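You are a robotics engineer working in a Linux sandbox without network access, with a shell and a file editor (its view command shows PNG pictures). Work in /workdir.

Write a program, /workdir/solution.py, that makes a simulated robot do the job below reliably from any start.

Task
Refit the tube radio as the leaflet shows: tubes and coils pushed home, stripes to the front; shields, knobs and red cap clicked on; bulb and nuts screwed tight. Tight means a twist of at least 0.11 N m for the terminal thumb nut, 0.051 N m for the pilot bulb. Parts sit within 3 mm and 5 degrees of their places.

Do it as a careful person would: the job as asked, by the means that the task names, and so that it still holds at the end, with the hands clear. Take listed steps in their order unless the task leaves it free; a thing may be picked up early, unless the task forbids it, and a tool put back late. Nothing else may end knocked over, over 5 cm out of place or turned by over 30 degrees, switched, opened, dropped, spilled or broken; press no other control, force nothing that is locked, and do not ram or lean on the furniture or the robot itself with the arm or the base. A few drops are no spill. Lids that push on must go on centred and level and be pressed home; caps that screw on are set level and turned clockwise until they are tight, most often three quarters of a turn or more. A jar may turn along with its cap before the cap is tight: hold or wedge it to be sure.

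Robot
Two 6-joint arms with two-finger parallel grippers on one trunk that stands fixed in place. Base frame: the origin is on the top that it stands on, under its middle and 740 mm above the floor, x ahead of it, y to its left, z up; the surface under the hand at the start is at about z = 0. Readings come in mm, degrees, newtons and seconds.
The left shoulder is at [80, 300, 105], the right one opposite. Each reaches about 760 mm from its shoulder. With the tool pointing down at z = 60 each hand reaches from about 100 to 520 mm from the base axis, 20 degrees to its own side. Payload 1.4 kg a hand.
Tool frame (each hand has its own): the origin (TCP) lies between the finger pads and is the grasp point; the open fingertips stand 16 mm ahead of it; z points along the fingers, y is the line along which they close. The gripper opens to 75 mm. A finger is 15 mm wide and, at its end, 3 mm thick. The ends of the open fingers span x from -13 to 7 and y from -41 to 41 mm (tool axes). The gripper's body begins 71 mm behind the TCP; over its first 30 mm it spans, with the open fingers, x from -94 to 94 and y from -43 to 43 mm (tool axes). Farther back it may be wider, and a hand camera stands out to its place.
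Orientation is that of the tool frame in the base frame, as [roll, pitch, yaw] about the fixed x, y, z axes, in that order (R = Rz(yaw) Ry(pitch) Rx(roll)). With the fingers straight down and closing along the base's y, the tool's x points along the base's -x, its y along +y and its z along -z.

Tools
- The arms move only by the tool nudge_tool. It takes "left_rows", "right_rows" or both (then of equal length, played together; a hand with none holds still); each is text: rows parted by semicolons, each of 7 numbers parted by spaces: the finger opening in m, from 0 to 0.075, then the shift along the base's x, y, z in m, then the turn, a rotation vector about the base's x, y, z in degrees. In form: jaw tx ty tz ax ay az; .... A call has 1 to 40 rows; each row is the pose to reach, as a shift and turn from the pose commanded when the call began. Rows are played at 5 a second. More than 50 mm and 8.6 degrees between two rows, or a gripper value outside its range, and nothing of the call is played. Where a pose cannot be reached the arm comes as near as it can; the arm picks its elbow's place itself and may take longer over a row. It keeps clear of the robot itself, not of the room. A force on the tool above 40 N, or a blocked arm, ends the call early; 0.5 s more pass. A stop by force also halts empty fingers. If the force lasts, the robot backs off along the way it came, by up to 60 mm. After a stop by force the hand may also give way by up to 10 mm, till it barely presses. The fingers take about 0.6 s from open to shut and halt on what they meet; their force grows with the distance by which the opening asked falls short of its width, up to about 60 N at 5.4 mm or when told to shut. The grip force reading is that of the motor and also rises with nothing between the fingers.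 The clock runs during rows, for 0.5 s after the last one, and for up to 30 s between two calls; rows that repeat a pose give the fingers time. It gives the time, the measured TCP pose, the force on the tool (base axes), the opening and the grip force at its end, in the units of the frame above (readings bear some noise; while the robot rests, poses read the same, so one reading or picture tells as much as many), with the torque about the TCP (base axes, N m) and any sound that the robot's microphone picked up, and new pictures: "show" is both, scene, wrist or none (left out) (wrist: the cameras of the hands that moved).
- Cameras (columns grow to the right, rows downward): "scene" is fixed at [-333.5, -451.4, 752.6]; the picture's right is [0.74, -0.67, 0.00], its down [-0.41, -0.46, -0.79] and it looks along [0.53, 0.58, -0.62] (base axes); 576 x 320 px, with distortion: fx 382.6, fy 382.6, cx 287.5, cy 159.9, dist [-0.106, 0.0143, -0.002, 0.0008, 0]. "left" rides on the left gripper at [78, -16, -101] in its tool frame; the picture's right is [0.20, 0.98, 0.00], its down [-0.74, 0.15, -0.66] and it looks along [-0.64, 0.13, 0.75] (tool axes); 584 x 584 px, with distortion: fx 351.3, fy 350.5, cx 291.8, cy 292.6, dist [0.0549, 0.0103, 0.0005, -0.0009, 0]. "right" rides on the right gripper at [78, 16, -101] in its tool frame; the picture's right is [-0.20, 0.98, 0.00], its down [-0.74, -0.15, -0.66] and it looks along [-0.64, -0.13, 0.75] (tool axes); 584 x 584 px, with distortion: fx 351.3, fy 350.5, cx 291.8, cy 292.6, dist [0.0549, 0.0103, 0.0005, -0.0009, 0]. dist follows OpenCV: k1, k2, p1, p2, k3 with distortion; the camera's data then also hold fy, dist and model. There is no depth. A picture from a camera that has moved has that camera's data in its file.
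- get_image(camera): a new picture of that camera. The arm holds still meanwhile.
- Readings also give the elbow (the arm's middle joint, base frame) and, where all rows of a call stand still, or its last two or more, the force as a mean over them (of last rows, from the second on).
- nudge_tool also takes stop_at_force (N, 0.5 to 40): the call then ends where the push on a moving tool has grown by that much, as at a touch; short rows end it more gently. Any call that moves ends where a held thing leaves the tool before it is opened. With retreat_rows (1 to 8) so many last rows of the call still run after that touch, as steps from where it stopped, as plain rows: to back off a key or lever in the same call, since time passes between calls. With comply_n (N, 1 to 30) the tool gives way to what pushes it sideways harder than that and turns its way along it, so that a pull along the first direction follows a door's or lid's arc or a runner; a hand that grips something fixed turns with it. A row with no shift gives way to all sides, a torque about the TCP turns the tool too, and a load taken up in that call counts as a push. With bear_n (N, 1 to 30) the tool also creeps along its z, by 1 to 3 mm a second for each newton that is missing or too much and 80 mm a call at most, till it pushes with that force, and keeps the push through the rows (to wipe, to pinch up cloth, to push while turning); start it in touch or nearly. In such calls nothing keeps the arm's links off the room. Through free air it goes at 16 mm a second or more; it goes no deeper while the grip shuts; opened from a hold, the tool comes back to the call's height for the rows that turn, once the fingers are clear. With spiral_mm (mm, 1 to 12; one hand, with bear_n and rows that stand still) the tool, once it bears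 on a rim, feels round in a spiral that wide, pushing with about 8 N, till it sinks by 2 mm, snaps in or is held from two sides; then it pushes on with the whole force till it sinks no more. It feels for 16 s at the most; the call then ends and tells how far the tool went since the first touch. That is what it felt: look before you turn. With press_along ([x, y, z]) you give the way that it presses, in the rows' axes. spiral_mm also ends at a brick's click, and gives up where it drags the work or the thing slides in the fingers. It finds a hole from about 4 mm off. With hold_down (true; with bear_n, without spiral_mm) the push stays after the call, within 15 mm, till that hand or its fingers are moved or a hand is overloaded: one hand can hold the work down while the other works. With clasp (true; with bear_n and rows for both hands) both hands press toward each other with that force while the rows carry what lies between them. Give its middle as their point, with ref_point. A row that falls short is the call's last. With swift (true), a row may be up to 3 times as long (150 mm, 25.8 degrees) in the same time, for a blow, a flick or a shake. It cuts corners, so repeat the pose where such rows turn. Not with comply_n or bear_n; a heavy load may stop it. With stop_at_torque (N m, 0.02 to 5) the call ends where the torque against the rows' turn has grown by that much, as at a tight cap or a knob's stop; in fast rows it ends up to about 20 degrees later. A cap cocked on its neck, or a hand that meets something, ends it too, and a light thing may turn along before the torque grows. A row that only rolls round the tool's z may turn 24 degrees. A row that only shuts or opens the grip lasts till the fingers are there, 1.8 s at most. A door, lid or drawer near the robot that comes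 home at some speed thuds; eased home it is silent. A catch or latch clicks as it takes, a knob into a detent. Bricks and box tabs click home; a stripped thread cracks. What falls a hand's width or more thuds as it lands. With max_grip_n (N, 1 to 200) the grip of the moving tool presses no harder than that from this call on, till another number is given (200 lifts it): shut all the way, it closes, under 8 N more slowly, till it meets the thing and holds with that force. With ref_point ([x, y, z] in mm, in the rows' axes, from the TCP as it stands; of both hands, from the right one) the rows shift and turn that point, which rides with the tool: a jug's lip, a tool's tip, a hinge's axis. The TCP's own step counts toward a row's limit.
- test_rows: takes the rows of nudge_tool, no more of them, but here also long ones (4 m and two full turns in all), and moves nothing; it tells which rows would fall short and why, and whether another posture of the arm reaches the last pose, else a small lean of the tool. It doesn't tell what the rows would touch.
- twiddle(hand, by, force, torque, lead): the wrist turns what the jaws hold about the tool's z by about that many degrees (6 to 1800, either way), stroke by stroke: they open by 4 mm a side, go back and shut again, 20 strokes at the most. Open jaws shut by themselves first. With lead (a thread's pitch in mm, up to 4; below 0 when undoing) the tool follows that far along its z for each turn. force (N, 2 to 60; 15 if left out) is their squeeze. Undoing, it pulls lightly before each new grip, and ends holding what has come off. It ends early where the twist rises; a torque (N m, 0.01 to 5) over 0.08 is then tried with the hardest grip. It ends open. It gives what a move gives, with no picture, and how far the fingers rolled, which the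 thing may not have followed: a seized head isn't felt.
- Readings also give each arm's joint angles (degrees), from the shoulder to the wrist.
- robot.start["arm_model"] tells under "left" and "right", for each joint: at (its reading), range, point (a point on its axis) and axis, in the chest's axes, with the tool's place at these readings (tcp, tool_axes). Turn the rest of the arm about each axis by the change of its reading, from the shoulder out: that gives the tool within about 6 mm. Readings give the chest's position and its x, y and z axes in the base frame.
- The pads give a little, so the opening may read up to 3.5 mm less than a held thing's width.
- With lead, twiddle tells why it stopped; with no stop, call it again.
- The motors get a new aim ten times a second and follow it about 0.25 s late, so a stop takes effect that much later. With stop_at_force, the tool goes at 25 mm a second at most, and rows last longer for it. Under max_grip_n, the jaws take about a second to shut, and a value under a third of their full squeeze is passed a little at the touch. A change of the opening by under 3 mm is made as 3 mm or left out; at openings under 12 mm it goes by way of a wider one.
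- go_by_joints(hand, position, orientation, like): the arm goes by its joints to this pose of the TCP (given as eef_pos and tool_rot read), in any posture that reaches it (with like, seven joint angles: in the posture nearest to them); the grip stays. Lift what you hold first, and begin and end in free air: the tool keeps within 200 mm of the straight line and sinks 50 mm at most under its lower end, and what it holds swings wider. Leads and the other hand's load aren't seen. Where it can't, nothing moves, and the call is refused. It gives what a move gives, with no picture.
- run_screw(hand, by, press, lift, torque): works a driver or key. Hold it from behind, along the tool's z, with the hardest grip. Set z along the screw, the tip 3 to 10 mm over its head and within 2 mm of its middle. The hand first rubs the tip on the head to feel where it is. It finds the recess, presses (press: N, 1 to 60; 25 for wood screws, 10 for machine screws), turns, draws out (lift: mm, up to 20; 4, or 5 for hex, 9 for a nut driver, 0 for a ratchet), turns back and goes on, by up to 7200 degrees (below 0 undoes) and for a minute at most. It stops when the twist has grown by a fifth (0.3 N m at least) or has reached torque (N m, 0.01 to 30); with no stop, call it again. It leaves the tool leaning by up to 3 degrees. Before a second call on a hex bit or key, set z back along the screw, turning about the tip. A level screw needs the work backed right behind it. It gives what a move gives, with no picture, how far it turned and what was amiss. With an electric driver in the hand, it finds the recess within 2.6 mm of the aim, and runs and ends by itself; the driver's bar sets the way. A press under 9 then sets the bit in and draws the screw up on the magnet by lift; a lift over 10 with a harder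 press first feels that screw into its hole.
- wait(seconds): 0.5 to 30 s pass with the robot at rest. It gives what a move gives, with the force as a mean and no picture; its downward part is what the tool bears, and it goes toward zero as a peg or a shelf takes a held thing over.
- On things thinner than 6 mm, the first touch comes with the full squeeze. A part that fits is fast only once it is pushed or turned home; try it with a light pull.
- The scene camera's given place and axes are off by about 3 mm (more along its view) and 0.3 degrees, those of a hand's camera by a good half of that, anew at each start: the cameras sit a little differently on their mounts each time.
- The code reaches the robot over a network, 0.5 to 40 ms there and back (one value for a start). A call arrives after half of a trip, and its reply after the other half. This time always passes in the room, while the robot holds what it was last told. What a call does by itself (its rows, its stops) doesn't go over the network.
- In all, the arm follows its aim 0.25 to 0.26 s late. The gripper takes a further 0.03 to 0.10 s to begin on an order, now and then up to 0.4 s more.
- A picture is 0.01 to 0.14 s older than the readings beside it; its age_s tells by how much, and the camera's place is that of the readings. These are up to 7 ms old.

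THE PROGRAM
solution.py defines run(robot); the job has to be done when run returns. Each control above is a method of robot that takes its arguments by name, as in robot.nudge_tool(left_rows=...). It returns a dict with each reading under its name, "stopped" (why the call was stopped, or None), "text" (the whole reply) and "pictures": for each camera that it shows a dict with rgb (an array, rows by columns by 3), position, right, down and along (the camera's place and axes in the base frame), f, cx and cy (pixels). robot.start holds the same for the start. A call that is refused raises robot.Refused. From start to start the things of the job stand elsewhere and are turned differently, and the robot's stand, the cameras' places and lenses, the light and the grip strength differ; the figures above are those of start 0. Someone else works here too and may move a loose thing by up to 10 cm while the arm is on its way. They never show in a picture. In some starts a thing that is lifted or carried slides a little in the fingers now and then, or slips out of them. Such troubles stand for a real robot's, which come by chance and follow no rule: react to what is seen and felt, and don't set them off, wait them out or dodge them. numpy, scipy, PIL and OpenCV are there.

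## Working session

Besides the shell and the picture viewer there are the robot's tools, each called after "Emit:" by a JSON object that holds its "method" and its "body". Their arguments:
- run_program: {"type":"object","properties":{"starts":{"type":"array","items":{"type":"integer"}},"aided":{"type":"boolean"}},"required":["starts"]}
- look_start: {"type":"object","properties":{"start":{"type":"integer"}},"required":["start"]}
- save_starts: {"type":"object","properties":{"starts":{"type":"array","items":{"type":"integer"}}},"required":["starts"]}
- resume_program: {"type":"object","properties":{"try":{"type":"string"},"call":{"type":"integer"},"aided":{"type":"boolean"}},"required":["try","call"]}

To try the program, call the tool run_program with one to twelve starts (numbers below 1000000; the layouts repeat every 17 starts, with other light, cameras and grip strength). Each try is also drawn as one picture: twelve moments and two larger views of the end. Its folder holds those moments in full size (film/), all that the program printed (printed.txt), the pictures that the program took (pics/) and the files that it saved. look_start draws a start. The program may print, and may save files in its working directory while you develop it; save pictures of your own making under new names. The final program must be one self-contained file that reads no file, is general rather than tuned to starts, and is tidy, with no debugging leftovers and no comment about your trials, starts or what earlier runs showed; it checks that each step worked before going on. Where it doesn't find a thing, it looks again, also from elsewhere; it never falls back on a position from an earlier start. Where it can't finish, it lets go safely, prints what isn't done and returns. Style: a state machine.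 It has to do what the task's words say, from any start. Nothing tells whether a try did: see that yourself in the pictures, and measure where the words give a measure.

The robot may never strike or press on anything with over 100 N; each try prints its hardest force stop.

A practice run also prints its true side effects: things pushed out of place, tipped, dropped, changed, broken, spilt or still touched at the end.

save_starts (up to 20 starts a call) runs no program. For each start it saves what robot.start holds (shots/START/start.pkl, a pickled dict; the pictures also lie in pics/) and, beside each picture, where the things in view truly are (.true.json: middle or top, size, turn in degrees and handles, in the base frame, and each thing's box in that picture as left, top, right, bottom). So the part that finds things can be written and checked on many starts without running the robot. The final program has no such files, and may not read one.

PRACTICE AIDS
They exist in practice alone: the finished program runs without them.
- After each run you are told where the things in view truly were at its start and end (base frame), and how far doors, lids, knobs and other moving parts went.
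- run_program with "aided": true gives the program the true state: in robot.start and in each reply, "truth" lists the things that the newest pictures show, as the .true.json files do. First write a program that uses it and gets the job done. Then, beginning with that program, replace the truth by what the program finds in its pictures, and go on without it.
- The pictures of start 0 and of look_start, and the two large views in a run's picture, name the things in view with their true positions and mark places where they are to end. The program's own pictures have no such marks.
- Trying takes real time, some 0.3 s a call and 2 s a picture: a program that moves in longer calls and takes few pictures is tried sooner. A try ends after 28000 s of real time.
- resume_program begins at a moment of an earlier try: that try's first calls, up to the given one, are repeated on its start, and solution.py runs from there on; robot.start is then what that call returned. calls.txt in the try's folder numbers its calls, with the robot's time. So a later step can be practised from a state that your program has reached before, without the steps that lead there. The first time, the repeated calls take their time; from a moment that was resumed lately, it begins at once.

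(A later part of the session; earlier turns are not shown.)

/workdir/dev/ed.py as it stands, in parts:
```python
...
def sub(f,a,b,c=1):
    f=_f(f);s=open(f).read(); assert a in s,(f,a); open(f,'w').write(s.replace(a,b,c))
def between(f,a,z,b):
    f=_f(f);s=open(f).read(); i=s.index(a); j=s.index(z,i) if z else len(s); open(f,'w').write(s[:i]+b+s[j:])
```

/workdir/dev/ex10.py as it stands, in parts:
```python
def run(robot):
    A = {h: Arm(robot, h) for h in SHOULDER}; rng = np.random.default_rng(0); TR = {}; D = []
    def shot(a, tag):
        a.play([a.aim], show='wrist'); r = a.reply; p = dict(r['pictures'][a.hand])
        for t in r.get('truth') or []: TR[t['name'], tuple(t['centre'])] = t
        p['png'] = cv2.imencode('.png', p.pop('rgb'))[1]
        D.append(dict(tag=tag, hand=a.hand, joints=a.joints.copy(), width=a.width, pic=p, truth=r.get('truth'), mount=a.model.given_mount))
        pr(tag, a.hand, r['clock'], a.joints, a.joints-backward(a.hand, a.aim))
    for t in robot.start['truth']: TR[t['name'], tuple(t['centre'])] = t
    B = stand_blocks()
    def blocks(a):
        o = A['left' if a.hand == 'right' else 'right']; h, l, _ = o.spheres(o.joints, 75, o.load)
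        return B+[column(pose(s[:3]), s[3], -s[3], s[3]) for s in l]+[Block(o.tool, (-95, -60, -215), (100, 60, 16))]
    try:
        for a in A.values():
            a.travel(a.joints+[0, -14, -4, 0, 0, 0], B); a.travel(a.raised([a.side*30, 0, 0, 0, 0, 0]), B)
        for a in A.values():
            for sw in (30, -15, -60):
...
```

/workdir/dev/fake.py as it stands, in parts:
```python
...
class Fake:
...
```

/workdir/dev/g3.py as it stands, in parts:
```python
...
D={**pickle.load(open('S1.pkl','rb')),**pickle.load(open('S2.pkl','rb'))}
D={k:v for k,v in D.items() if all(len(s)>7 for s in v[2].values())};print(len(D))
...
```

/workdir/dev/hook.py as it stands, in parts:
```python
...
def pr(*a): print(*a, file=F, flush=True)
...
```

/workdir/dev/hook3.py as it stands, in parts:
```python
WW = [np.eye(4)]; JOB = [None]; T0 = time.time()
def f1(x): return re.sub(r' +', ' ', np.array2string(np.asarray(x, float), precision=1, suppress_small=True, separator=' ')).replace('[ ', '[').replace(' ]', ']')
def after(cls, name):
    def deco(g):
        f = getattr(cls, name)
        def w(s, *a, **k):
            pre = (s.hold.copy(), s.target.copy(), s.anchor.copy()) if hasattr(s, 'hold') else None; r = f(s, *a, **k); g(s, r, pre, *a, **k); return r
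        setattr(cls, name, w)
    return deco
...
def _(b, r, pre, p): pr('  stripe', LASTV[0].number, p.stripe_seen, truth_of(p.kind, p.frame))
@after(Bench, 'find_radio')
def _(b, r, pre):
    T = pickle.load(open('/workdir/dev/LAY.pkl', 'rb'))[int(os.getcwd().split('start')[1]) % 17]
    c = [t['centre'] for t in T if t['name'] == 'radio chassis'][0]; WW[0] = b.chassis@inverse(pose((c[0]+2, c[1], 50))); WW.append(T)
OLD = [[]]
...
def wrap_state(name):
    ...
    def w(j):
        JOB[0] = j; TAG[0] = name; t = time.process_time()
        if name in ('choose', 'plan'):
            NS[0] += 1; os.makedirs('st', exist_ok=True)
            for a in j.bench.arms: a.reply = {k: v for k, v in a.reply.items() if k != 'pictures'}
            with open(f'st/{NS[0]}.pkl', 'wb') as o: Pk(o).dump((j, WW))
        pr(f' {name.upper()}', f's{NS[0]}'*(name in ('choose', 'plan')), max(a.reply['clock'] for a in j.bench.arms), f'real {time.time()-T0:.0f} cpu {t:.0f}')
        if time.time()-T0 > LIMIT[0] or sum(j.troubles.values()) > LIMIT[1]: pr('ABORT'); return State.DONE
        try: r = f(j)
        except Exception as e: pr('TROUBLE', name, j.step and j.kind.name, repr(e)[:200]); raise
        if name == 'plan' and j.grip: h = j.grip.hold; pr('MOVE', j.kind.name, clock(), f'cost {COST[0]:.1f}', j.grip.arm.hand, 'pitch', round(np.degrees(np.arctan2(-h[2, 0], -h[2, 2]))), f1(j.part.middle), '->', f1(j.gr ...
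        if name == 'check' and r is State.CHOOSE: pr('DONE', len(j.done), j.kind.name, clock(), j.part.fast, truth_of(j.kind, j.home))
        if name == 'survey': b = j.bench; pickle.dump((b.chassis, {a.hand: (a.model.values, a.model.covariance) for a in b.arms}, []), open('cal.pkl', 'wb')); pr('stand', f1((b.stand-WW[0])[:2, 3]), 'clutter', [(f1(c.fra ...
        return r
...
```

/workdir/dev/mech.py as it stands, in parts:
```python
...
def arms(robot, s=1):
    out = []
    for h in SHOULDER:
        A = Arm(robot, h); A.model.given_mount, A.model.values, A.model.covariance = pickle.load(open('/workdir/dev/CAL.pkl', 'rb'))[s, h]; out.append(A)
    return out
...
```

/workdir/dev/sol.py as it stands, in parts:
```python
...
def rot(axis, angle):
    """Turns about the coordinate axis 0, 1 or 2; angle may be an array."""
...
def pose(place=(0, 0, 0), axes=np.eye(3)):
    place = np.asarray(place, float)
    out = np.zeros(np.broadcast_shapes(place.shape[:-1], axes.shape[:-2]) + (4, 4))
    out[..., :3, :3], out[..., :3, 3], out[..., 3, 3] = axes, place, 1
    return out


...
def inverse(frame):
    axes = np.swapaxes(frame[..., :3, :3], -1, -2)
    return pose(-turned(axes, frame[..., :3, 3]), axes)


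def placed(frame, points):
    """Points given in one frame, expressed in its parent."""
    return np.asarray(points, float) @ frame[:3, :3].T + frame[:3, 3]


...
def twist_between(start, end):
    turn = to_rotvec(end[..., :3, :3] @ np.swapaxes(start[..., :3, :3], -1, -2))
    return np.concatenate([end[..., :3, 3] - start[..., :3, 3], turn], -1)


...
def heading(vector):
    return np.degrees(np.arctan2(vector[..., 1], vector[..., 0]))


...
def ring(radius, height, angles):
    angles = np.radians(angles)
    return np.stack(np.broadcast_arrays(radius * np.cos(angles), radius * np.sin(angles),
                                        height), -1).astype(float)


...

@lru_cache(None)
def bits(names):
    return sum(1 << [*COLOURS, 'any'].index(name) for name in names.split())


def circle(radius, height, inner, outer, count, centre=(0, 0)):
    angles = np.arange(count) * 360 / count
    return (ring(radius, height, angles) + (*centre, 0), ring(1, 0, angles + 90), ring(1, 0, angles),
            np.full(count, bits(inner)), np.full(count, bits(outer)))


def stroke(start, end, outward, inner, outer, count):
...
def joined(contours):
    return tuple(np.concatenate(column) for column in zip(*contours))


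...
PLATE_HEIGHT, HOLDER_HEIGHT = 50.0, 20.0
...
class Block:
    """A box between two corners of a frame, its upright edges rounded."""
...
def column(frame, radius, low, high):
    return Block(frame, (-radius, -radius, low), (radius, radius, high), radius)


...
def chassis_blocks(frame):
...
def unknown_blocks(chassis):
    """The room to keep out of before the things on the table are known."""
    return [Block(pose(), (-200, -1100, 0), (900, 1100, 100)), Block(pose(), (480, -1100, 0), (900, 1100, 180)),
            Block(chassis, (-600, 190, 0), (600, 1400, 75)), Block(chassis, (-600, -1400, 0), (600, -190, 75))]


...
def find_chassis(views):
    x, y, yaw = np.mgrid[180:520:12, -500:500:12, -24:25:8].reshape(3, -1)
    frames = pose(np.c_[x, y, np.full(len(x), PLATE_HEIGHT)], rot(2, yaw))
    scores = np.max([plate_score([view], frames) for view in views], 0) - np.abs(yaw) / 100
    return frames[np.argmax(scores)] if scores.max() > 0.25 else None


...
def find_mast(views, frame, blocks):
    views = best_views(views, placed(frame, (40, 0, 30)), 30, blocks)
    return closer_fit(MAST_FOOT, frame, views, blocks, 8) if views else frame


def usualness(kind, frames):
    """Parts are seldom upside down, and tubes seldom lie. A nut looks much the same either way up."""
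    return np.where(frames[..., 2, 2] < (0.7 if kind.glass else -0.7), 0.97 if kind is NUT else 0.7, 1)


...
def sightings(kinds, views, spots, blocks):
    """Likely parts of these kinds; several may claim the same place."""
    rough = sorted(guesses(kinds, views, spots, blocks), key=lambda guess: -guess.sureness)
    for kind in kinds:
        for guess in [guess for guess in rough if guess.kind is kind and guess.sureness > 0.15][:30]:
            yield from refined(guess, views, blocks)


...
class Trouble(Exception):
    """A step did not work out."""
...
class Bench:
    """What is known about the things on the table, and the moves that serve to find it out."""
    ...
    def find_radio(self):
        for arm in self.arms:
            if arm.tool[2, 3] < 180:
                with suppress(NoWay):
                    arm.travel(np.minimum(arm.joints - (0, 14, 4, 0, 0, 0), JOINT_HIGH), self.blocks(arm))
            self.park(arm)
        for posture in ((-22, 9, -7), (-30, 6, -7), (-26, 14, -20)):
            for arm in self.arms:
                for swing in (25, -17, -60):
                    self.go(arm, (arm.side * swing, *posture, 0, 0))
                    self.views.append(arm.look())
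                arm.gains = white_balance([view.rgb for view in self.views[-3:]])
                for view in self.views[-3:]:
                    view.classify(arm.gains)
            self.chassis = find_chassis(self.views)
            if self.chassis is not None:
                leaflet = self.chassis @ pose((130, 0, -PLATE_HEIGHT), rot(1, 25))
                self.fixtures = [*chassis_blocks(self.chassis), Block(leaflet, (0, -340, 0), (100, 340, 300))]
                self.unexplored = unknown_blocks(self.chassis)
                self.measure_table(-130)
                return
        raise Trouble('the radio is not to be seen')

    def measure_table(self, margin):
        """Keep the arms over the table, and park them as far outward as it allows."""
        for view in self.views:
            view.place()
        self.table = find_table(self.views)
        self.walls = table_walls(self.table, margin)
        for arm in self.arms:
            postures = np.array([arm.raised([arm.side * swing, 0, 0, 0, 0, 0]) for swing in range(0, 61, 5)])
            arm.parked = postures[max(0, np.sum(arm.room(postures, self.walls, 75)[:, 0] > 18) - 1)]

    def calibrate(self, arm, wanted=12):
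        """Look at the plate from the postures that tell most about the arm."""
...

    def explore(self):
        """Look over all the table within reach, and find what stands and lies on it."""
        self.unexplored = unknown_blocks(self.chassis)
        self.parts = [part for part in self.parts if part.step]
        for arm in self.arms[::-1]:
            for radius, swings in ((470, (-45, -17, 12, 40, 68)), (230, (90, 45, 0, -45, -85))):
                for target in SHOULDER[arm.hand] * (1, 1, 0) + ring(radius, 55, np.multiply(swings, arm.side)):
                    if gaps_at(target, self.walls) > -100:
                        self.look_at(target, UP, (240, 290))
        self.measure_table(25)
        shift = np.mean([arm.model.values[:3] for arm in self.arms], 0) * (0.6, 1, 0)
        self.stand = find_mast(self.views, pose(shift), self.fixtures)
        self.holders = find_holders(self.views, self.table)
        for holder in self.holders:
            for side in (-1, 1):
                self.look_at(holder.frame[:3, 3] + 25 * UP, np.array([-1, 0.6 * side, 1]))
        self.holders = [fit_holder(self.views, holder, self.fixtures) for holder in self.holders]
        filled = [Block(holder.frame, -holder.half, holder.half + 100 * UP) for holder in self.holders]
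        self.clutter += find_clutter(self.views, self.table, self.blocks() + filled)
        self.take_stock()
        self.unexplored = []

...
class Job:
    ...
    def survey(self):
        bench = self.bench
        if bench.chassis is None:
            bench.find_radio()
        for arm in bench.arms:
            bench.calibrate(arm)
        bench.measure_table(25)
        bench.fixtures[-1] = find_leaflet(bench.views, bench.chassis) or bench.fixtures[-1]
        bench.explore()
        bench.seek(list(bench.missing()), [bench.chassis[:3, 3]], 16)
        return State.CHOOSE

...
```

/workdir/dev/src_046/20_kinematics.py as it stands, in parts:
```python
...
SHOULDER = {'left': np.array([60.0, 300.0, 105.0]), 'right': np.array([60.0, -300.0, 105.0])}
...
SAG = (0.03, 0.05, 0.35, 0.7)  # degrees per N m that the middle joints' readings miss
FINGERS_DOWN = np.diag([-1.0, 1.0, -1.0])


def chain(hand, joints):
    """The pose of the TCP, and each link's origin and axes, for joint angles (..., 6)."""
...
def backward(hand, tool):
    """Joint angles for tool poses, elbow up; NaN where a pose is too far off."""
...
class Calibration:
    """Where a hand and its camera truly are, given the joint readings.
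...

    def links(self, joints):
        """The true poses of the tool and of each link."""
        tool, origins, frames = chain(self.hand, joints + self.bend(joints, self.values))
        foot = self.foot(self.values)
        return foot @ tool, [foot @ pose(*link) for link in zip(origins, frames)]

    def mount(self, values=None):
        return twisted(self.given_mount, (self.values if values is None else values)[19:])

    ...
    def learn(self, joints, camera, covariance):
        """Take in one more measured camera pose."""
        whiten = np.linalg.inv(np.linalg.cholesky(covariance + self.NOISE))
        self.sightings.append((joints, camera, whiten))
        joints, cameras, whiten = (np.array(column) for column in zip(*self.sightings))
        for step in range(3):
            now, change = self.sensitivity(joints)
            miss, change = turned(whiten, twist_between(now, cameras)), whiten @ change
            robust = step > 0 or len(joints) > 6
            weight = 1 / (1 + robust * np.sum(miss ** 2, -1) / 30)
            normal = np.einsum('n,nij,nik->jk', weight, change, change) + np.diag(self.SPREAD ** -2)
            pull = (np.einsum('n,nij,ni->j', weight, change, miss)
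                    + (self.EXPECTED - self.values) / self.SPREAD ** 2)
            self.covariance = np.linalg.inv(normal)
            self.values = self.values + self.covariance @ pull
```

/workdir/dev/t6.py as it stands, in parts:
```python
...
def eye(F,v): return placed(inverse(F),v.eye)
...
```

```bash
cd /workdir; cp -r src dev/src_047; grep -n "MAST_FOOT\|find_mast\|\.stand\|stand_blocks\|closer_fit" src/*.py; sed -n 176,202p src/44_finding.py; grep -n "^MAST_FOOT" -B2 -A4 src/30*; cat dev/off.py dev/t6.py dev/hook.py dev/kk.py
```

```text
src/30_things.py:163:MAST_FOOT = Kind('foot of the mast', ((0, 0, ''), (50, 0, 'grey dark'), (50, 50, 'grey dark'), (0, 50)))
src/35_room.py:75:def stand_blocks(frame):
src/44_finding.py:190:def closer_fit(kind, frame, views, blocks, shift):
src/44_finding.py:199:def find_mast(views, frame, blocks):
src/44_finding.py:201:    return closer_fit(MAST_FOOT, frame, views, blocks, 8) if views else frame
src/44_finding.py:252:        found = closer_fit(kind, start, seeing, blocks, kind.radius / 4)
src/65_bench.py:8:        self.chassis, self.table, self.stand = None, None, pose()
src/65_bench.py:18:        blocks = stand_blocks(self.stand) + self.fixtures + self.holders + self.clutter + self.walls
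src/65_bench.py:139:        self.stand = find_mast(self.views, pose(shift), self.fixtures)
src/70_planning.py:128:                          gaps_at(spots, stand_blocks(self.bench.stand) + self.bench.walls, 200.0) - 30)
        hidden = np.argmin(ndimage.gaussian_filter1d(seen, 40, mode='wrap'))
        return frame @ pose(axes=rot(2, hidden * (seen[0] > 0))), False
    frame = frame @ pose(axes=rot(2, np.argmax(contrast)))
    sides = joined([stroke((-radius, y, 1), (-radius, y, top - 1), (0, y, 0), colours, 'any', 10) for y in (-2, 2)])
    spread = np.r_[0, 0, 0, 2 * frame[:3, 2]][:, None]
    return match_edges(views[-1:], lambda *_: sides, frame, spread, (3, 2)).frame, True


def sureness(kind, frame, views, blocks):
    """From 0 to 1: how well a part in this frame suits the pictures' colours and edges."""
    edges = [match_part(kind, frame, [view], on_table(1.5, 1, 1), (4, 2), blocks).share for view in views]
    return np.sqrt(likeness(kind, frame[None], views)[0]) * np.mean(edges)


def closer_fit(kind, frame, views, blocks, shift):
    """The best frame near the given one for a part at rest."""
    back, lying = pose(-kind.middle), abs(frame[2, 2]) < 0.7
    frame = search(lambda frames: likeness(kind, frames @ back, views), frame @ pose(kind.middle),
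                   on_table(shift, 10 * lying), 3, 40) @ back
    reaches = (13, 9, 6, 3) if lying and kind.length > 50 else (6, 3)
    return match_part(kind, frame, views, on_table(3, 5 * lying), reaches, blocks).frame


def find_mast(views, frame, blocks):
    views = best_views(views, placed(frame, (40, 0, 30)), 30, blocks)
    return closer_fit(MAST_FOOT, frame, views, blocks, 8) if views else frame

161-RECTIFIER = tube('rectifier tube', LIGHT, 'red', 16, (15.5, 37, 78), ((12.5, 94.5), (6, 99.5), (0, 100)),
162-                 ((22, 62), (23, 74), (20, 87)), (74, 0))
163:MAST_FOOT = Kind('foot of the mast', ((0, 0, ''), (50, 0, 'grey dark'), (50, 50, 'grey dark'), (0, 50)))
164-
165-PLATE_HEIGHT, HOLDER_HEIGHT = 50.0, 20.0
166-HOLDER_SIZES = np.array([(230, 64), (64, 230), (210, 130), (130, 210)])
167-# The leaflet's steps in their order, with each part's place on the plate.
from t6 import *
import fake,sol
def bench_of(run,keep=None):
    n=int(run.split('start')[1]);b=Bench(fake.Fake(0));C,M,_=pickle.load(open(f'/workdir/runs/{run}/cal.pkl','rb'));b.chassis=C
    b.views=loadv(run,True,keep or (lambda i,d:d['tag'] in ('sweep','plate','survey')))
    for a in b.arms: a.model.values,a.model.covariance=M[a.hand]
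    leaflet = C @ pose((178, 0, -PLATE_HEIGHT), rot(1, 20));b.fixtures=[*chassis_blocks(C),Block(leaflet, (0, -340, 0), (100, 340, 300))]
    b.look_at=lambda *a,**k:None;b.measure_table(25);b.fixtures[-1]=find_leaflet(b.views,C)
    return b
def names(b,T,W):
    def err(p): return min([(length(placed(F,p.kind.middle)-p.middle)+angle_between(F[:3,2],p.frame[:3,2])/3) for x in T if K.get(x['name']) is p.kind for F in tframes(x,W)])
    return ' '.join(''.join(w[:2] for w in p.kind.name.split())+f'{p.sureness*100:.0f}'+(f'!{err(p):.0f}{p.middle.round()}'.replace(' ','') if err(p)>9 else '') for p in b.parts if err(p)>9 or p.sureness<.5)
def box(im,b,col,Y0,st=3.5):
    P=placed(b.frame,np.array([[1,1,-1],[1,-1,-1],[-1,-1,-1],[-1,1,-1]])*b.half);cv2.polylines(im,[np.int32(np.c_[(Y0-P[:,1])/st,(800-P[:,0])/st]*16)],True,col,1,cv2.LINE_AA,4)
if __name__=='__main__':
    ims=[]
    for run in [(RUNS+['021_start22'])[int(i)] if i.isdigit() else i for i in sys.argv[2:]]:
        C,T,W=world(run);b=bench_of(run);t=time.time();b.explore();print(run,round(time.time()-t),(b.stand-W)[:2,3],b.fixtures[-1].half[1],[k.name for k in b.missing()],names(b,T,W),flush=True)
        Y0=C[1,3]+740;m=mosaic(b.views,3.5,(-80,800),(Y0-1480,Y0))
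        for x in b.blocks(None,*b.parts): box(m,x,(255,0,255) if x in b.clutter else (255,255,0),Y0)
        for p in b.parts: cv2.circle(m,(int((Y0-p.middle[1])/3.5),int((800-p.middle[0])/3.5)),7,(0,255,255),1)
        ims.append(m)
    mont(ims,3,name=sys.argv[1])
import re,glob
def first_n(run):
    L=open(f'/workdir/runs/{run}/log.txt').read();return int(re.findall(r"\((\d+), '",L[:L.index('stock')])[-1])
def runs(*ps): return [os.path.basename(x) for p in ps for x in sorted(glob.glob(f"/workdir/runs/{p.replace('_','_start')}"+'_*'*('_' not in p)))]
from sol import *
from dat import *
import os,time,sys
np.set_printoptions(precision=1,suppress=True,linewidth=190)
def loadv(run,final=True,keep=None):
    D=views(run,False);M={}
    V=[]
    for i,d in enumerate(D):
        if keep and not keep(i,d): continue
        h=d['hand'];last=[x for x in D if x['hand']==h][-1];m=Calibration(h,d['mount']);m.values=(last if final else d)['values']
        d['pic']['rgb']=cv2.imdecode(d['pic'].pop('png'),1)
        v=View(d['pic'],m,d['joints'],d['width'],last['gains']);v.tag=d['tag'];v.truth=d['truth'];v.gains=last['gains'];v.number=i;v.clock=d['clock'];V.append(v)
    return V
def mosaic(V,step=2.5,x=(-250,800),y=(-1100,1100),z=0):
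    X,Y=np.mgrid[x[1]:x[0]:-step,y[1]:y[0]:-step];P=np.dstack([X,Y,X*0+z]);out=np.zeros(X.shape+(3,),np.uint8);best=np.full(X.shape,1e9)
    for v in V:
        p=v.project(P);d=length(P-v.eye)/v.eye[2];ok=(v.classes_at(p)>0)&(d<best)
        out[ok]=np.clip(cv2.remap(v.rgb,np.float32(p),None,1)*v.gains,0,255)[ok];best[ok]=d[ok]
    return out
LAY=pickle.load(open('/workdir/dev/LAY.pkl','rb'))
def world(run):
    C=pickle.load(open(f'/workdir/runs/{run}/cal.pkl','rb'))[0];T=LAY[int(run.split('start')[1])%17];c=[t['centre'] for t in T if t['name']=='radio chassis'][0]
    return C,T,C@inverse(pose((c[0]+2,c[1],50)))
def poly(im,v,P,col=(0,255,255),closed=True): cv2.polylines(im,[np.int32(v.project(P)*16)],closed,col,1,cv2.LINE_AA,4)
K={k.name:k for k,_ in STEPS};K['terminal thumb nut']=NUT;K['red bulb cap']=CAP
RUNS=['014_start18','014_start19','014_start22','014_start25','015_start40','015_start44','015_start46','015_start47','015_start48','015_start49','015_start50']
def tframes(t,W):
    k=K[t['name']];c=np.array(t['centre'])
    if t['tilt']<45: return [W@pose((c[0],c[1],t['foot_top_z'][0]+k.pins),rot(2,t['yaw']+90))]
    return [W@pose((c[0],c[1],0),rot(2,t['yaw']+a))@k.rests[1] for a in ((90,270) if k.pins else (180,))]
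def eye(F,v): return placed(inverse(F),v.eye)
def cont(k): return lambda F,v:k.contour(eye(F,v))
def seeing(V,k,F,far=420,blocks=()):
    P=placed(F,np.concatenate([ring(k.radius,z,np.arange(0,360,60)) for z in (2,k.height)]))
    return sorted([v for v in V if (v.classes_at(v.project(P))>0).all() and length(v.eye-F[:3,3])<far and in_sight(P,v.eye,blocks).all()],key=lambda v:length(v.eye-F[:3,3]))
def crop(v,k,F,size=220,draw=True,c=None,zoom=1.25):
    m=placed(F,k.middle);p=v.project(m);s=size/(np.hypot(k.radius*2,k.height)*zoom*351/((m-v.eye)@v.camera[:3,2]))
    A=np.array([[-s,0,size/2+s*p[0]],[0,-s,size/2+s*p[1]]]);im=cv2.warpAffine((255*(v.rgb*v.gains/255).clip(0,1)**.8).astype(np.uint8),A,(size,size),flags=cv2.INTER_CUBIC)
    if draw:
        for q in v.project(placed(F,(c or cont(k))(F,v)[0]))@A[:,:2].T+A[:,2]: cv2.circle(im,tuple(np.int32(q*16).tolist()),10,(0,255,255),-1,cv2.LINE_AA,4)
    return im
def profile(v,k,F,size=430,draw=True):
    e=eye(F,v);a=heading(e)+90;H=max(k.height+k.pins,2*k.radius)+8;s=size/H
    Z,R=np.mgrid[0:size,0:int((2*k.radius+10)*s)];z=k.height+4-Z/s;r=R/s-k.radius-5
    im=cv2.remap((255*(v.rgb/255)**.7).astype(np.uint8),np.float32(v.project(placed(F,ring(r,z,a)))),None,cv2.INTER_CUBIC)
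    for q in range(-10,int(k.height)+4,10 if H>45 else 5): y=int((k.height+4-q)*s);im[y:y+1,::8]=(255,255,0);cv2.putText(im,str(q),(0,y-1),0,.35,(255,255,0))
    for q in range(-20,21,10 if H>45 else 5):
        x=int((q+k.radius+5)*s)
        if x>=0: im[::8,x:x+1]=(255,255,0)
    if draw:
        P=cont(k)(F,v)[0];n=ring(1,0,a-90);P=e+(P-e)*(-(e@n)/((P-e)@n))[:,None]
        for p in P: cv2.circle(im,(int((p@ring(1,0,a)+k.radius+5)*s*16),int((k.height+4-p[2])*s*16)),12,(0,255,255),-1,cv2.LINE_AA,4)
    return im
import pickle, time, os
np.set_printoptions(precision=1, suppress=True, linewidth=170)
cv2.setNumThreads(0)
F = open('log.txt', 'w'); TR = {}; TAG = ['']; NV = [0]
def pr(*a): print(*a, file=F, flush=True)
_look = Arm.look
def look(a):
    v = _look(a); r = a.reply; p = dict(r['pictures'][a.hand]); v.truth = r.get('truth') or []
    for t in v.truth: TR[t['name'], tuple(t['centre'])] = t
    p['png'] = cv2.imencode('.png', p.pop('rgb'))[1]
    PICS = open(f'views{NV[0]//30:02d}.pkl', 'ab')
    pickle.dump(dict(tag=TAG[0], hand=a.hand, joints=a.joints.copy(), width=a.width, pic=p, truth=v.truth, mount=a.model.given_mount, values=a.model.values, gains=a.gains, clock=r['clock']), PICS); PICS.close()
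    v.number = NV[0]; NV[0] += 1
    return v
Arm.look = look
K = {k.name: k for k, _ in STEPS}; K['terminal thumb nut'] = NUT; K['red bulb cap'] = CAP
```

```bash
cd /workdir/dev; cat > e48.py <<'EOF'
from ed import *
between(20,'    def links(self, joints):','    def mount(','''    def links(self, joints):
        """The true poses of the tool and of each link."""
        tool = self.tool(joints)
        true = backward(self.hand, tool)
        _, origins, frames = chain(self.hand, np.where(np.isnan(true), joints, true))
        return tool, [pose(*link) for link in zip(origins, frames)]

''')
between(20,'        self.sightings.append((joints, camera, whiten))','        for step in range(3)','''        self.sightings.append((joints, camera, whiten))
        self.solve()

    def solve(self):
        joints, cameras, whiten = (np.array(column) for column in zip(*self.sightings))
''')
s=open('/workdir/src/20_kinematics.py').read()
s+='''
    def landmarks(self):
        """Points on the table under the hand at rest: by the readings, and by this calibration."""
        rest, marks = SHOULDER[self.hand] + REST, ring(60, 0, np.arange(0, 360, 90))
        true = self.tool(backward(self.hand, pose(rest, FINGERS_DOWN)))[:3, 3]
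        return rest * (1, 1, 0) + marks, placed(pose(true * (1, 1, 0), rot(2, self.values[5])), marks)

    def move_world(self, change):
        """Shift and turn, on the table, all that the arm has seen."""
        back = np.kron(np.eye(2), change[:3, :3].T)
        self.sightings = [(joints, change @ camera, whiten @ back) for joints, camera, whiten in self.sightings]
        self.values[:3] = placed(change, SHOULDER[self.hand] + self.values[:3]) - SHOULDER[self.hand]
        self.values[5] += heading(change[:3, 0])
        self.solve()
'''
open('/workdir/src/20_kinematics.py','w').write(s)
sub(20,"FINGERS_DOWN = np.diag([-1.0, 1.0, -1.0])\n","FINGERS_DOWN = np.diag([-1.0, 1.0, -1.0])\nREST = (337, 0, 15)  # from the shoulder to the TCP at rest, where its place is read true\n")
between(35,'def stand_blocks(frame):','@lru_cache(None)\ndef keep_out','''@lru_cache(None)
def stand_blocks():
    """The mast of the fixed camera and the feet of the arms."""
    blocks = [column(pose(), 51, 0, 52), Block(pose(), (-36, -36, 0), (36, 36, 80)),
              column(pose(), 28, 0, 115), column(pose((0, 0, 90), rot(1, -21)), 26, 0, 600)]
    for foot in pose([shoulder * (1, 1, 0) for shoulder in SHOULDER.values()]):
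        blocks += [column(foot, 56, 0, 140), Block(foot, (-42, -106, 0), (42, 106, 18))]
    return blocks


''')
between(44,'def find_mast(','def usualness','')
between(30,'MAST_FOOT = ','\nPLATE_HEIGHT','')
sub(70,'stand_blocks(self.bench.stand)','stand_blocks()')
sub(65,'stand_blocks(self.stand)','stand_blocks()')
sub(65,'self.chassis, self.table, self.stand = None, None, pose()','self.chassis = self.table = None')
between(65,"        shift = np.mean([arm.model.values[:3]","        self.holders = find_holders",'')
between(65,"            self.chassis = find_chassis(self.views)","    def measure_table",'''            chassis = find_chassis(self.views)
            if chassis is not None:
                self.place_radio(chassis)
                return
        raise Trouble('the radio is not to be seen')

    def place_radio(self, chassis):
        leaflet = chassis @ pose((130, 0, -PLATE_HEIGHT), rot(1, 25))
        self.chassis, self.unexplored = chassis, unknown_blocks(chassis)
        self.fixtures = [*chassis_blocks(chassis), Block(leaflet, (0, -340, 0), (100, 340, 300))]
        self.measure_table(-130)

''')
sub(65,'''    def explore(self):''','''    def anchor(self):
        """The radio's first place was rough; move it to where the calibrated arms have it."""
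        models = [arm.model for arm in self.arms if arm.model.sightings]
        read, true = joined([model.landmarks() for model in models])
        turn = Rotation.align_vectors(read - read.mean(0), true - true.mean(0))[0].as_matrix()
        change = pose(read.mean(0) - turn @ true.mean(0), turn)
        for model in models:
            model.move_world(change)
        self.place_radio(change @ self.chassis)

    def explore(self):''')
sub(90,'''        for arm in bench.arms:
            bench.calibrate(arm)
''','''        for arm in sorted(bench.arms, key=lambda arm: -arm.side * bench.chassis[1, 3]):
            bench.calibrate(arm)
            bench.anchor()
''')
sub('dev/hook3.py',"@after(Bench, 'find_radio')\ndef _(b, r, pre):","@after(Bench, 'place_radio')\ndef _(b, r, pre, c_):")
sub('dev/hook3.py',"WW.append(T)","WW.append(T); pr('world', f1(twist_between(pose(), WW[0])), f1(b.table.ravel()))")
sub('dev/hook3.py',"pr('stand', f1((b.stand-WW[0])[:2, 3]), 'clutter'","pr('clutter'")
sub('dev/off.py',"(b.stand-W)[:2,3],","")
EOF
python e48.py; python build.py; grep -n "def joined" -A4 ../src/*.py
cat > g8.py <<'EOF'
from g3 import *
import fake
np.set_printoptions(precision=2)
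for k,(C,W,S,M) in D.items():
    b=Bench(fake.Fake(0));b.chassis=C;b.measure_table=lambda m:None;out=[]
    ms={h:solve(h,M,S,pose(),Calibration.SPREAD) for h in SHOULDER}
    for a in sorted(b.arms,key=lambda a:-a.side*C[1,3]):
        a.model=solve(a.hand,M,S,b.chassis@inverse(C),Calibration.SPREAD);b.anchor()
        out.append(twist_between(pose(),b.chassis@inverse(C)@W)[[0,1,5]])
    b.anchor();out.append(twist_between(pose(),b.chassis@inverse(C)@W)[[0,1,5]])
    print(k,twist_between(pose(),W)[[0,1,5]],*out)
EOF
export OMP_NUM_THREADS=1 OPENBLAS_NUM_THREADS=1; python g8.py
```

```text
../src/25_contours.py:38:def joined(contours):
../src/25_contours.py-39-    return tuple(np.concatenate(column) for column in zip(*contours))
../src/25_contours.py-40-
../src/25_contours.py-41-
../src/25_contours.py-42-def only(contour, keep):
52
028_start68 [-15.  -4.   0.] [ 3.34 -3.32  0.56] [ 0.22  0.99 -0.02] [ 0.22  0.99 -0.02]
028_start69 [ -1. -34.   0.] [ 0.56 -0.33  0.01] [ 0.19  0.43 -0.06] [ 0.19  0.44 -0.06]
028_start71 [ 9. -4.  0.] [-2.2  -3.91  0.47] [ 0.36  0.1  -0.02] [ 0.36  0.1  -0.02]
028_start73 [-3. -4.  0.] [ 0.18  1.02 -0.13] [ 0.67  1.09 -0.05] [ 0.67  1.09 -0.05]
028_start74 [ 9. 28.  0.] [ 3.63  5.19 -0.6 ] [ 0.29 -0.17  0.02] [ 0.28 -0.18  0.02]
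028_start75 [9. 8. 0.] [-1.33 -3.02  0.25] [ 0.01 -0.82  0.  ] [ 0.01 -0.82  0.  ]
028_start76 [ 9. 12.  0.] [-1.66  2.13 -0.16] [-0.37 -0.23  0.09] [-0.37 -0.23  0.09]
028_start82 [ 11. -10.   0.] [1.39 0.51 0.17] [ 0.44  1.23 -0.01] [ 0.43  1.24 -0.01]
028_start84 [-15.  -4.   0.] [ 2.   -2.3   0.26] [ 0.62 -0.53 -0.01] [ 0.61 -0.53 -0.01]
028_start87 [-15. -24.   0.] [ 4.7  -6.67  0.84] [-0.05 -0.12 -0.04] [-0.05 -0.12 -0.04]
033_start100 [-27.  -2.   0.] [ 2.83 -4.2   0.56] [ 0.34 -1.07  0.09] [ 0.34 -1.07  0.09]
033_start101 [-15.   8.   0.] [ 2.03 -2.47  0.31] [ 0.63 -0.07  0.04] [ 0.64 -0.1   0.04]
033_start104 [-15. -24.   0.] [ 4.62 -6.28  0.8 ] [ 0.21 -0.15 -0.02] [ 0.21 -0.14 -0.02]
033_start86 [ -1. -22.   0.] [0.73 0.57 0.03] [ 0.23  1.12 -0.06] [ 0.22  1.13 -0.06]
033_start91 [21. 28.  0.] [ 4.14  5.93 -0.72] [ 0.55  0.87 -0.06] [ 0.55  0.87 -0.05]
033_start92 [-3.  8.  0.] [-1.43 -2.93  0.27] [ 0.12 -0.47 -0.02] [ 0.12 -0.47 -0.02]
033_start93 [-3.  0.  0.] [-1.58  2.32 -0.19] [-0.4   0.35  0.04] [-0.4   0.35  0.04]
033_start95 [-3.  2.  0.] [-3.01  4.9  -0.55] [-0.27  1.55 -0.04] [-0.27  1.55 -0.04]
033_start97 [21. -2.  0.] [-3.19  5.31 -0.7 ] [ 0.41  0.56 -0.02] [ 0.42  0.56 -0.02]
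033_start99 [ -1. -22.   0.] [1.14 1.07 0.13] [ 0.43  0.88 -0.01] [ 0.42  0.88 -0.01]
047_start186 [-27.   8.   0.] [ 2.19 -2.54  0.33] [ 1.19 -0.42  0.14] [ 1.2  -0.44  0.14]
047_start189 [ 34.45 -67.95   8.  ] [ 4.83 -6.69  0.8 ] [ 0.19  0.04 -0.07] [ 0.19  0.03 -0.07]
026_start55 [ -3. -16.   0.] [-0.88 -1.91  0.19] [ 0.34 -0.67 -0.04] [ 0.34 -0.67 -0.04]
026_start60 [-27.  20.   0.] [-2.97  3.12 -0.44] [ 0.22 -0.83  0.15] [ 0.23 -0.83  0.15]
026_start61 [-3.  2.  0.] [-2.64  4.61 -0.59] [ 0.3   0.86 -0.05] [ 0.3   0.86 -0.05]
026_start62 [-3. -8.  0.] [-0.98 -1.93  0.24] [-0.06 -1.98  0.07] [-0.06 -1.98  0.07]
026_start63 [ 9. 10.  0.] [-2.73  5.35 -0.69] [ 0.67  1.12 -0.05] [ 0.67  1.11 -0.05]
026_start64 [-3. -4.  0.] [-1.97 -3.6   0.48] [ 0.37 -0.55  0.04] [ 0.37 -0.55  0.04]
026_start65 [ -1. -22.   0.] [1.21 0.87 0.04] [ 0.39  1.17 -0.12] [ 0.38  1.19 -0.13]
026_start66 [-15. -14.   0.] [ 2.76 -3.93  0.5 ] [ 0.02  0.55 -0.01] [ 0.02  0.55 -0.01]
026_start67 [-15.  -4.   0.] [ 1.36 -2.37  0.28] [ 0.58 -1.33  0.12] [ 0.58 -1.32  0.12]
026_start70 [-15. -24.   0.] [ 4.63 -6.4   0.87] [-0.16  0.13 -0.03] [-0.16  0.13 -0.03]
036_start119 [-15.  -4.   0.] [ 3.3  -3.22  0.52] [ 0.33  1.25 -0.04] [ 0.33  1.25 -0.04]
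036_start122 [-3. -4.  0.] [-2.31 -3.96  0.35] [-0.02  0.   -0.09] [-0.02  0.   -0.09]
036_start123 [ -3. -28.   0.] [-0.77 -1.62  0.17] [ 0.1  -0.11  0.01] [ 0.1  -0.11  0.01]
036_start124 [-3. -4.  0.] [-0.08  1.32 -0.14] [1.23 0.46 0.11] [1.23 0.46 0.11]
036_start128 [33. 44.  0.] [-0.46  2.29 -0.19] [1.06 0.77 0.1 ] [1.06 0.77 0.1 ]
036_start130 [-3.  4.  0.] [-1.12 -2.09  0.2 ] [-0.06 -1.27  0.01] [-0.05 -1.27  0.01]
036_start131 [21. -2.  0.] [-2.98  5.25 -0.61] [0.36 1.29 0.02] [0.36 1.29 0.02]
036_start132 [-3. -4.  0.] [-1.85 -3.38  0.52] [ 0.33 -0.79  0.12] [ 0.33 -0.79  0.12]
036_start134 [-27.  -2.   0.] [ 2.79 -4.08  0.58] [-0.1  -0.4   0.04] [-0.1  -0.4   0.04]
036_start140 [ -3. -16.   0.] [-0.91 -1.7   0.2 ] [ 0.37 -0.43 -0.04] [ 0.37 -0.43 -0.04]
040_start159 [ 9. 28.  0.] [ 3.92  5.6  -0.66] [ 0.48  0.   -0.02] [ 0.47  0.   -0.02]
040_start160 [-3.  8.  0.] [-1.48 -3.88  0.36] [ 0.5  -0.77 -0.01] [ 0.5  -0.77 -0.01]
040_start161 [ 9. 12.  0.] [-1.73  2.16 -0.29] [-0.3   0.33 -0.01] [-0.3   0.33 -0.01]
040_start162 [33. 44.  0.] [-0.22  1.73 -0.1 ] [ 0.17  1.39 -0.02] [ 0.17  1.39 -0.02]
040_start163 [-3.  2.  0.] [-2.85  4.63 -0.57] [ 0.11  0.62 -0.03] [ 0.11  0.62 -0.03]
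040_start164 [-3. -8.  0.] [-1.08 -1.98  0.23] [ 0.43 -0.7  -0.05] [ 0.43 -0.7  -0.05]
042_start165 [ 9. 10.  0.] [-3.2   5.72 -0.72] [ 0.48  1.12 -0.03] [ 0.48  1.12 -0.03]
042_start166 [-3. -4.  0.] [-1.77 -3.05  0.32] [-0.13 -0.61  0.02] [-0.13 -0.61  0.02]
042_start168 [-15. -14.   0.] [ 2.87 -3.75  0.51] [ 0.2  -0.1   0.01] [ 0.2  -0.1   0.01]
042_start171 [ 11. -10.   0.] [0.26 0.7  0.02] [-0.03  0.49 -0.03] [-0.03  0.49 -0.03]
```

```bash
cd /workdir/dev; cat > g9.py <<'EOF'
from g3 import *
np.set_printoptions(precision=2)
R=[]
for k,(C,W,S,M) in D.items():
    for h in SHOULDER:
        m=solve(h,M,S,inverse(W),Calibration.SPREAD);rest=SHOULDER[h]+REST;q=backward(h,pose(rest,FINGERS_DOWN))
        p=m.tool(q)[:3,3];J=np.stack([(m.tool(q,m.values+s)[:3,3]-p)*1e3 for s in np.eye(25)*1e-3],-1)
        R.append(np.r_[int(k.split('start')[1])%17,h=='left',p-rest,np.sqrt(np.diag(J@m.covariance@J.T)),m.values[:11]])
R=np.array(R);R=R[np.lexsort((R[:,1],R[:,0]))]
for r in R[::2]:print(r)
print(R[:,2:].mean(0),R[:,2:].std(0));g=R[:,7]<np.median(R[:,7]);print(R[g,2:].mean(0),R[g,2:].std(0))
EOF
export OMP_NUM_THREADS=1 OPENBLAS_NUM_THREADS=1; python g9.py
```

```text
52
[ 0.    0.   -0.05 -1.12  0.78  0.8   0.93  0.91 -8.55  0.02  0.94 -0.15 -0.95  0.17  0.28 -0.03 -2.33 -0.27  1.85]
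[ 0.    1.   -0.38 -0.56  0.03  0.27  0.25  0.65 -6.61 -0.67 -0.49 -0.03 -0.87 -0.56  0.3  -0.47 -1.51  2.12  3.47]
[ 1.    0.    0.15 -0.32 -0.4   0.4   0.54  0.52 11.67  1.6  -5.03  0.19 -0.68 -0.11  0.07 -0.53  2.86  0.35  2.91]
[ 1.    0.    0.2   0.31 -0.14  0.44  0.53  0.53 12.24  1.77 -5.27 -0.02 -0.56 -0.03 -0.18 -0.39  2.97  0.33  2.96]
[ 1.    1.   -0.56 -0.8   0.51  0.33  0.44  0.51 16.23 -0.51 -4.41  0.1  -1.35 -0.03  0.34  0.25  3.31 -0.12 -0.36]
[ 2.    0.    0.34 -0.05  0.03  0.47  0.54  0.58 -1.53  1.24  0.22  0.04 -1.13  0.3   0.21  0.43 -1.27 -0.89  0.64]
[ 2.    0.    0.25 -0.36 -1.31  0.53  0.66  0.68 -1.83  1.76 -0.8   0.29 -1.26  0.2   0.38  0.33 -1.29 -0.91  0.82]
[ 2.    1.   -0.25  0.89  1.04  0.27  0.33  0.53  6.69 -6.01 -4.54 -0.18 -1.6  -0.84  0.78 -0.52  1.72  3.46 -2.16]
[ 2.    1.   -0.62  1.23  1.16  0.29  0.31  0.47  5.82 -5.81 -2.57 -0.13 -1.55 -0.79  0.87 -0.35  1.38  3.47 -2.  ]
[ 3.    0.   -0.25  0.65  0.91  0.31  0.38  0.43 -1.28 -4.84 -1.57 -0.21 -0.88 -0.47  0.17 -0.37 -0.34  2.29 -2.06]
[ 3.    1.   -0.47 -0.61 -0.46  0.37  0.47  0.43 10.25  0.84 -6.28 -0.03 -1.01  0.29  0.08 -0.5   2.59 -1.64 -2.16]
[ 4.    0.   -0.13  0.56 -0.72  0.32  0.4   0.43 -4.45 -1.05 -2.5  -0.17 -1.08 -0.19  0.25 -0.17 -1.29  1.    0.24]
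[ 4.    0.   -0.14  0.31 -0.64  0.31  0.41  0.43 -4.87 -1.36 -2.12 -0.12 -1.14 -0.2   0.4  -0.28 -1.32  1.    0.09]
[  4.     1.    -0.07  -0.33  -1.03   0.41   0.54   0.48 -10.19   0.4   -3.09  -0.13  -0.95  -0.04   0.14  -0.54  -2.19  -0.45  -1.04]
[ 5.    0.   -0.45 -1.47  1.45  0.86  0.9   0.96  4.6   0.56 -0.46 -0.2  -0.69  0.15  0.01  0.07  0.77 -0.46  2.12]
[ 5.    1.   -0.88 -0.08  1.11  0.27  0.24  0.58  4.6  -0.5  -2.36  0.01 -1.18  0.13  0.55 -0.4   1.16  0.16  1.06]
[ 6.    0.   -0.43 -1.03  0.93  0.28  0.26  0.52 17.34  1.31 -5.17 -0.02 -0.9   0.6   0.43 -0.62  4.42 -2.7  -2.76]
[ 6.    0.   -0.43 -1.06  0.14  0.27  0.25  0.56 16.87  0.98 -2.65  0.05 -0.8   0.66  0.38 -0.07  3.74 -2.68 -2.7 ]
[ 6.    1.   -0.77 -0.   -0.33  0.66  0.8   0.75  6.03  0.44 -3.88  0.04 -0.6  -0.02 -0.2  -0.09  1.38 -0.37 -1.01]
[ 7.    0.    0.03  1.29 -0.11  0.31  0.38  0.41  5.03 -2.21 -3.36 -0.   -0.59 -0.25 -0.24 -0.25  0.98  1.12 -2.23]
[ 7.    0.   -0.38  1.38 -0.09  0.31  0.41  0.45  4.56 -1.75 -3.6  -0.05 -0.51 -0.36 -0.31 -0.29  1.08  1.15 -2.41]
[ 7.    1.   -0.27  0.13 -0.24  0.36  0.45  0.44 11.09 -4.46 -6.83 -0.23 -0.8  -0.22  0.09 -0.7   3.07  0.65 -5.04]
[ 8.    0.   -0.08  0.26  1.02  0.57  0.68  0.68  4.57 -1.98 -0.43 -0.33 -0.89 -0.39  0.18  0.13  0.63  1.52  0.01]
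[ 8.    0.    0.37 -0.34  0.82  0.54  0.69  0.65  4.54 -2.75  0.53 -0.11 -1.02 -0.35  0.52  0.14  0.5   1.48 -0.17]
[ 8.    1.    0.58 -0.99 -0.59  0.29  0.31  0.5   3.38  3.51 -2.27 -0.02 -1.5   0.19  0.68  0.07  0.14 -0.96  3.72]
[ 9.    0.   -1.06 -0.44 -0.09  0.87  1.08  1.03  9.16  1.62 -3.14 -0.05 -0.99 -0.48  0.4  -0.06  2.18  0.84  2.32]
[ 9.    0.   -0.02 -1.47  0.15  1.18  1.25  1.25  8.55  0.45 -2.02 -0.09 -0.89 -0.43  0.66 -0.37  2.06  0.85  2.52]
[  9.     1.    -0.54  -0.95   0.23   0.32   0.2    0.57 -24.02   1.8   -0.54   0.28  -0.66   0.19   0.03  -0.76  -5.3   -1.09   0.95]
[10.    0.    0.36 -1.4   0.89  0.43  0.56  0.54 11.6   3.19 -4.25  0.18 -0.96  0.8   0.43 -0.59  2.88 -2.68  1.71]
[10.    0.   -0.11 -0.23  0.68  0.43  0.55  0.56 12.58  4.55 -5.35  0.12 -1.01  0.76  0.07 -0.34  3.   -2.66  1.76]
[10.    1.   -0.42 -0.52  0.34  0.3   0.36  0.47  5.49  1.07 -0.72 -0.07 -1.62  0.59  0.89  0.32  0.61 -1.61  0.45]
[11.    0.   -0.28  0.25 -0.06  0.27  0.23  0.61  1.39 -1.7  -1.92 -0.1  -0.65 -0.24 -0.02 -0.28  0.21  0.75 -1.53]
[11.    0.   -0.1   0.41 -0.03  0.27  0.24  0.59  1.79 -1.52 -2.43 -0.1  -0.61 -0.23 -0.09 -0.26  0.25  0.71 -1.5 ]
[11.    1.    0.05  1.75  0.16  0.73  0.87  0.87 -9.57 -7.37 -0.76 -0.44 -1.06 -0.19  0.74 -0.55 -1.95  2.48 -3.9 ]
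[ 12.     0.    -0.38  -0.39  -0.69   0.65   0.83   0.81 -10.94  -1.92   0.41   0.07  -0.74   0.09   0.3   -0.24  -2.64   0.17  -0.7 ]
[ 12.     0.    -0.54  -1.84   0.84   0.65   0.85   0.81 -11.93  -3.18   3.1   -0.14  -0.64   0.07   0.37  -0.12  -2.93   0.17  -0.48]
[12.    1.   -0.46 -0.42  0.75  0.27  0.27  0.46 11.89  0.6  -4.14  0.22 -0.69  0.7  -0.04 -0.29  2.73 -2.29 -2.23]
[12.    1.   -0.19 -0.99 -0.03  0.26  0.27  0.46 12.41  0.58 -3.51  0.2  -0.82  0.61 -0.05  0.18  2.39 -2.29 -2.19]
[13.    0.   -0.51  0.3   0.26  0.31  0.41  0.42 20.65 -3.21 -7.39  0.01 -1.06 -0.48  0.11 -0.17  4.94  2.11 -0.02]
[13.    0.    0.11  0.82  0.25  0.35  0.42  0.41 22.2  -3.58 -8.69  0.12 -1.14 -0.32  0.18 -0.39  5.39  2.08 -0.22]
[13.    1.    0.22  0.24 -0.76  0.38  0.47  0.46  5.11 -0.34 -2.46 -0.14 -0.94 -0.29  0.08  0.12  0.63  0.5  -0.98]
[14.    0.   -0.39 -0.59  0.44  0.43  0.52  0.52 16.21  2.48 -3.97  0.21 -1.26  0.38  0.46  0.07  3.43 -1.15  2.35]
[14.    0.    0.24  0.51  0.47  0.42  0.54  0.54 17.4   2.7  -4.88  0.14 -1.33  0.49  0.4   0.14  3.62 -1.11  2.18]
[14.    1.   -0.47 -1.97 -0.45  0.31  0.42  0.49 15.15 -2.13 -6.86  0.16 -0.67 -0.13 -0.15 -0.43  3.74  0.21 -0.43]
[15.    0.   -0.8   0.5   0.41  0.6   0.76  0.75 -0.23  1.87 -2.36 -0.33 -0.65  0.11 -0.62  0.14 -0.46 -0.61  0.45]
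[15.    0.   -0.06  0.2  -0.48  0.59  0.73  0.75 -0.    1.11 -2.25  0.03 -0.86  0.17 -0.07 -0.   -0.41 -0.56  0.36]
[15.    1.    0.13  0.33 -0.25  0.27  0.29  0.66 -9.4  -2.1  -0.61 -0.26 -0.95 -0.56  0.2  -0.27 -2.46  1.61 -1.44]
[15.    1.    0.27  0.08 -0.69  0.27  0.3   0.63 -9.18 -2.11 -0.9  -0.23 -0.96 -0.58  0.26 -0.27 -2.44  1.58 -1.4 ]
[ 16.     0.    -0.59   0.63  -1.8    0.86   1.01   1.   -20.35  -3.8   -0.16   0.23  -0.52   0.35  -0.19  -0.18  -4.77   0.04  -2.85]
[ 16.     0.    -1.94  -1.37  -4.41   0.85   0.92   1.01 -23.06  -3.23   2.2    0.43  -0.25   0.07  -0.01   0.14  -5.42  -0.07  -2.25]
[ 16.     1.    -0.64   0.51   0.9    0.27   0.25   0.65 -14.3    2.5   -0.2   -0.15  -0.95  -0.26   0.57  -0.9   -2.83   0.32   1.77]
[ 16.     1.    -0.44   0.25   1.6    0.25   0.27   0.76 -14.03   2.86   1.71  -0.2   -1.    -0.33   0.46  -0.49  -3.27   0.31   1.97]
[-0.27 -0.13  0.07  0.45  0.52  0.62  1.7  -0.63 -2.3  -0.04 -0.95 -0.02  0.26 -0.22  0.28  0.12 -0.31] [ 0.47  0.91  0.84  0.22  0.26  0.2  11.27  2.72  2.39  0.18  0.31  0.39  0.31  0.31  2.63  1.46  2.04]
[-0.21 -0.08  0.1   0.33  0.41  0.47  7.64 -0.66 -3.87 -0.02 -1.05  0.    0.28 -0.24  1.69  0.03 -0.6 ] [0.37 0.85 0.7  0.05 0.09 0.04 9.08 2.74 1.8  0.16 0.35 0.43 0.34 0.31 2.12 1.67 2.12]
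```

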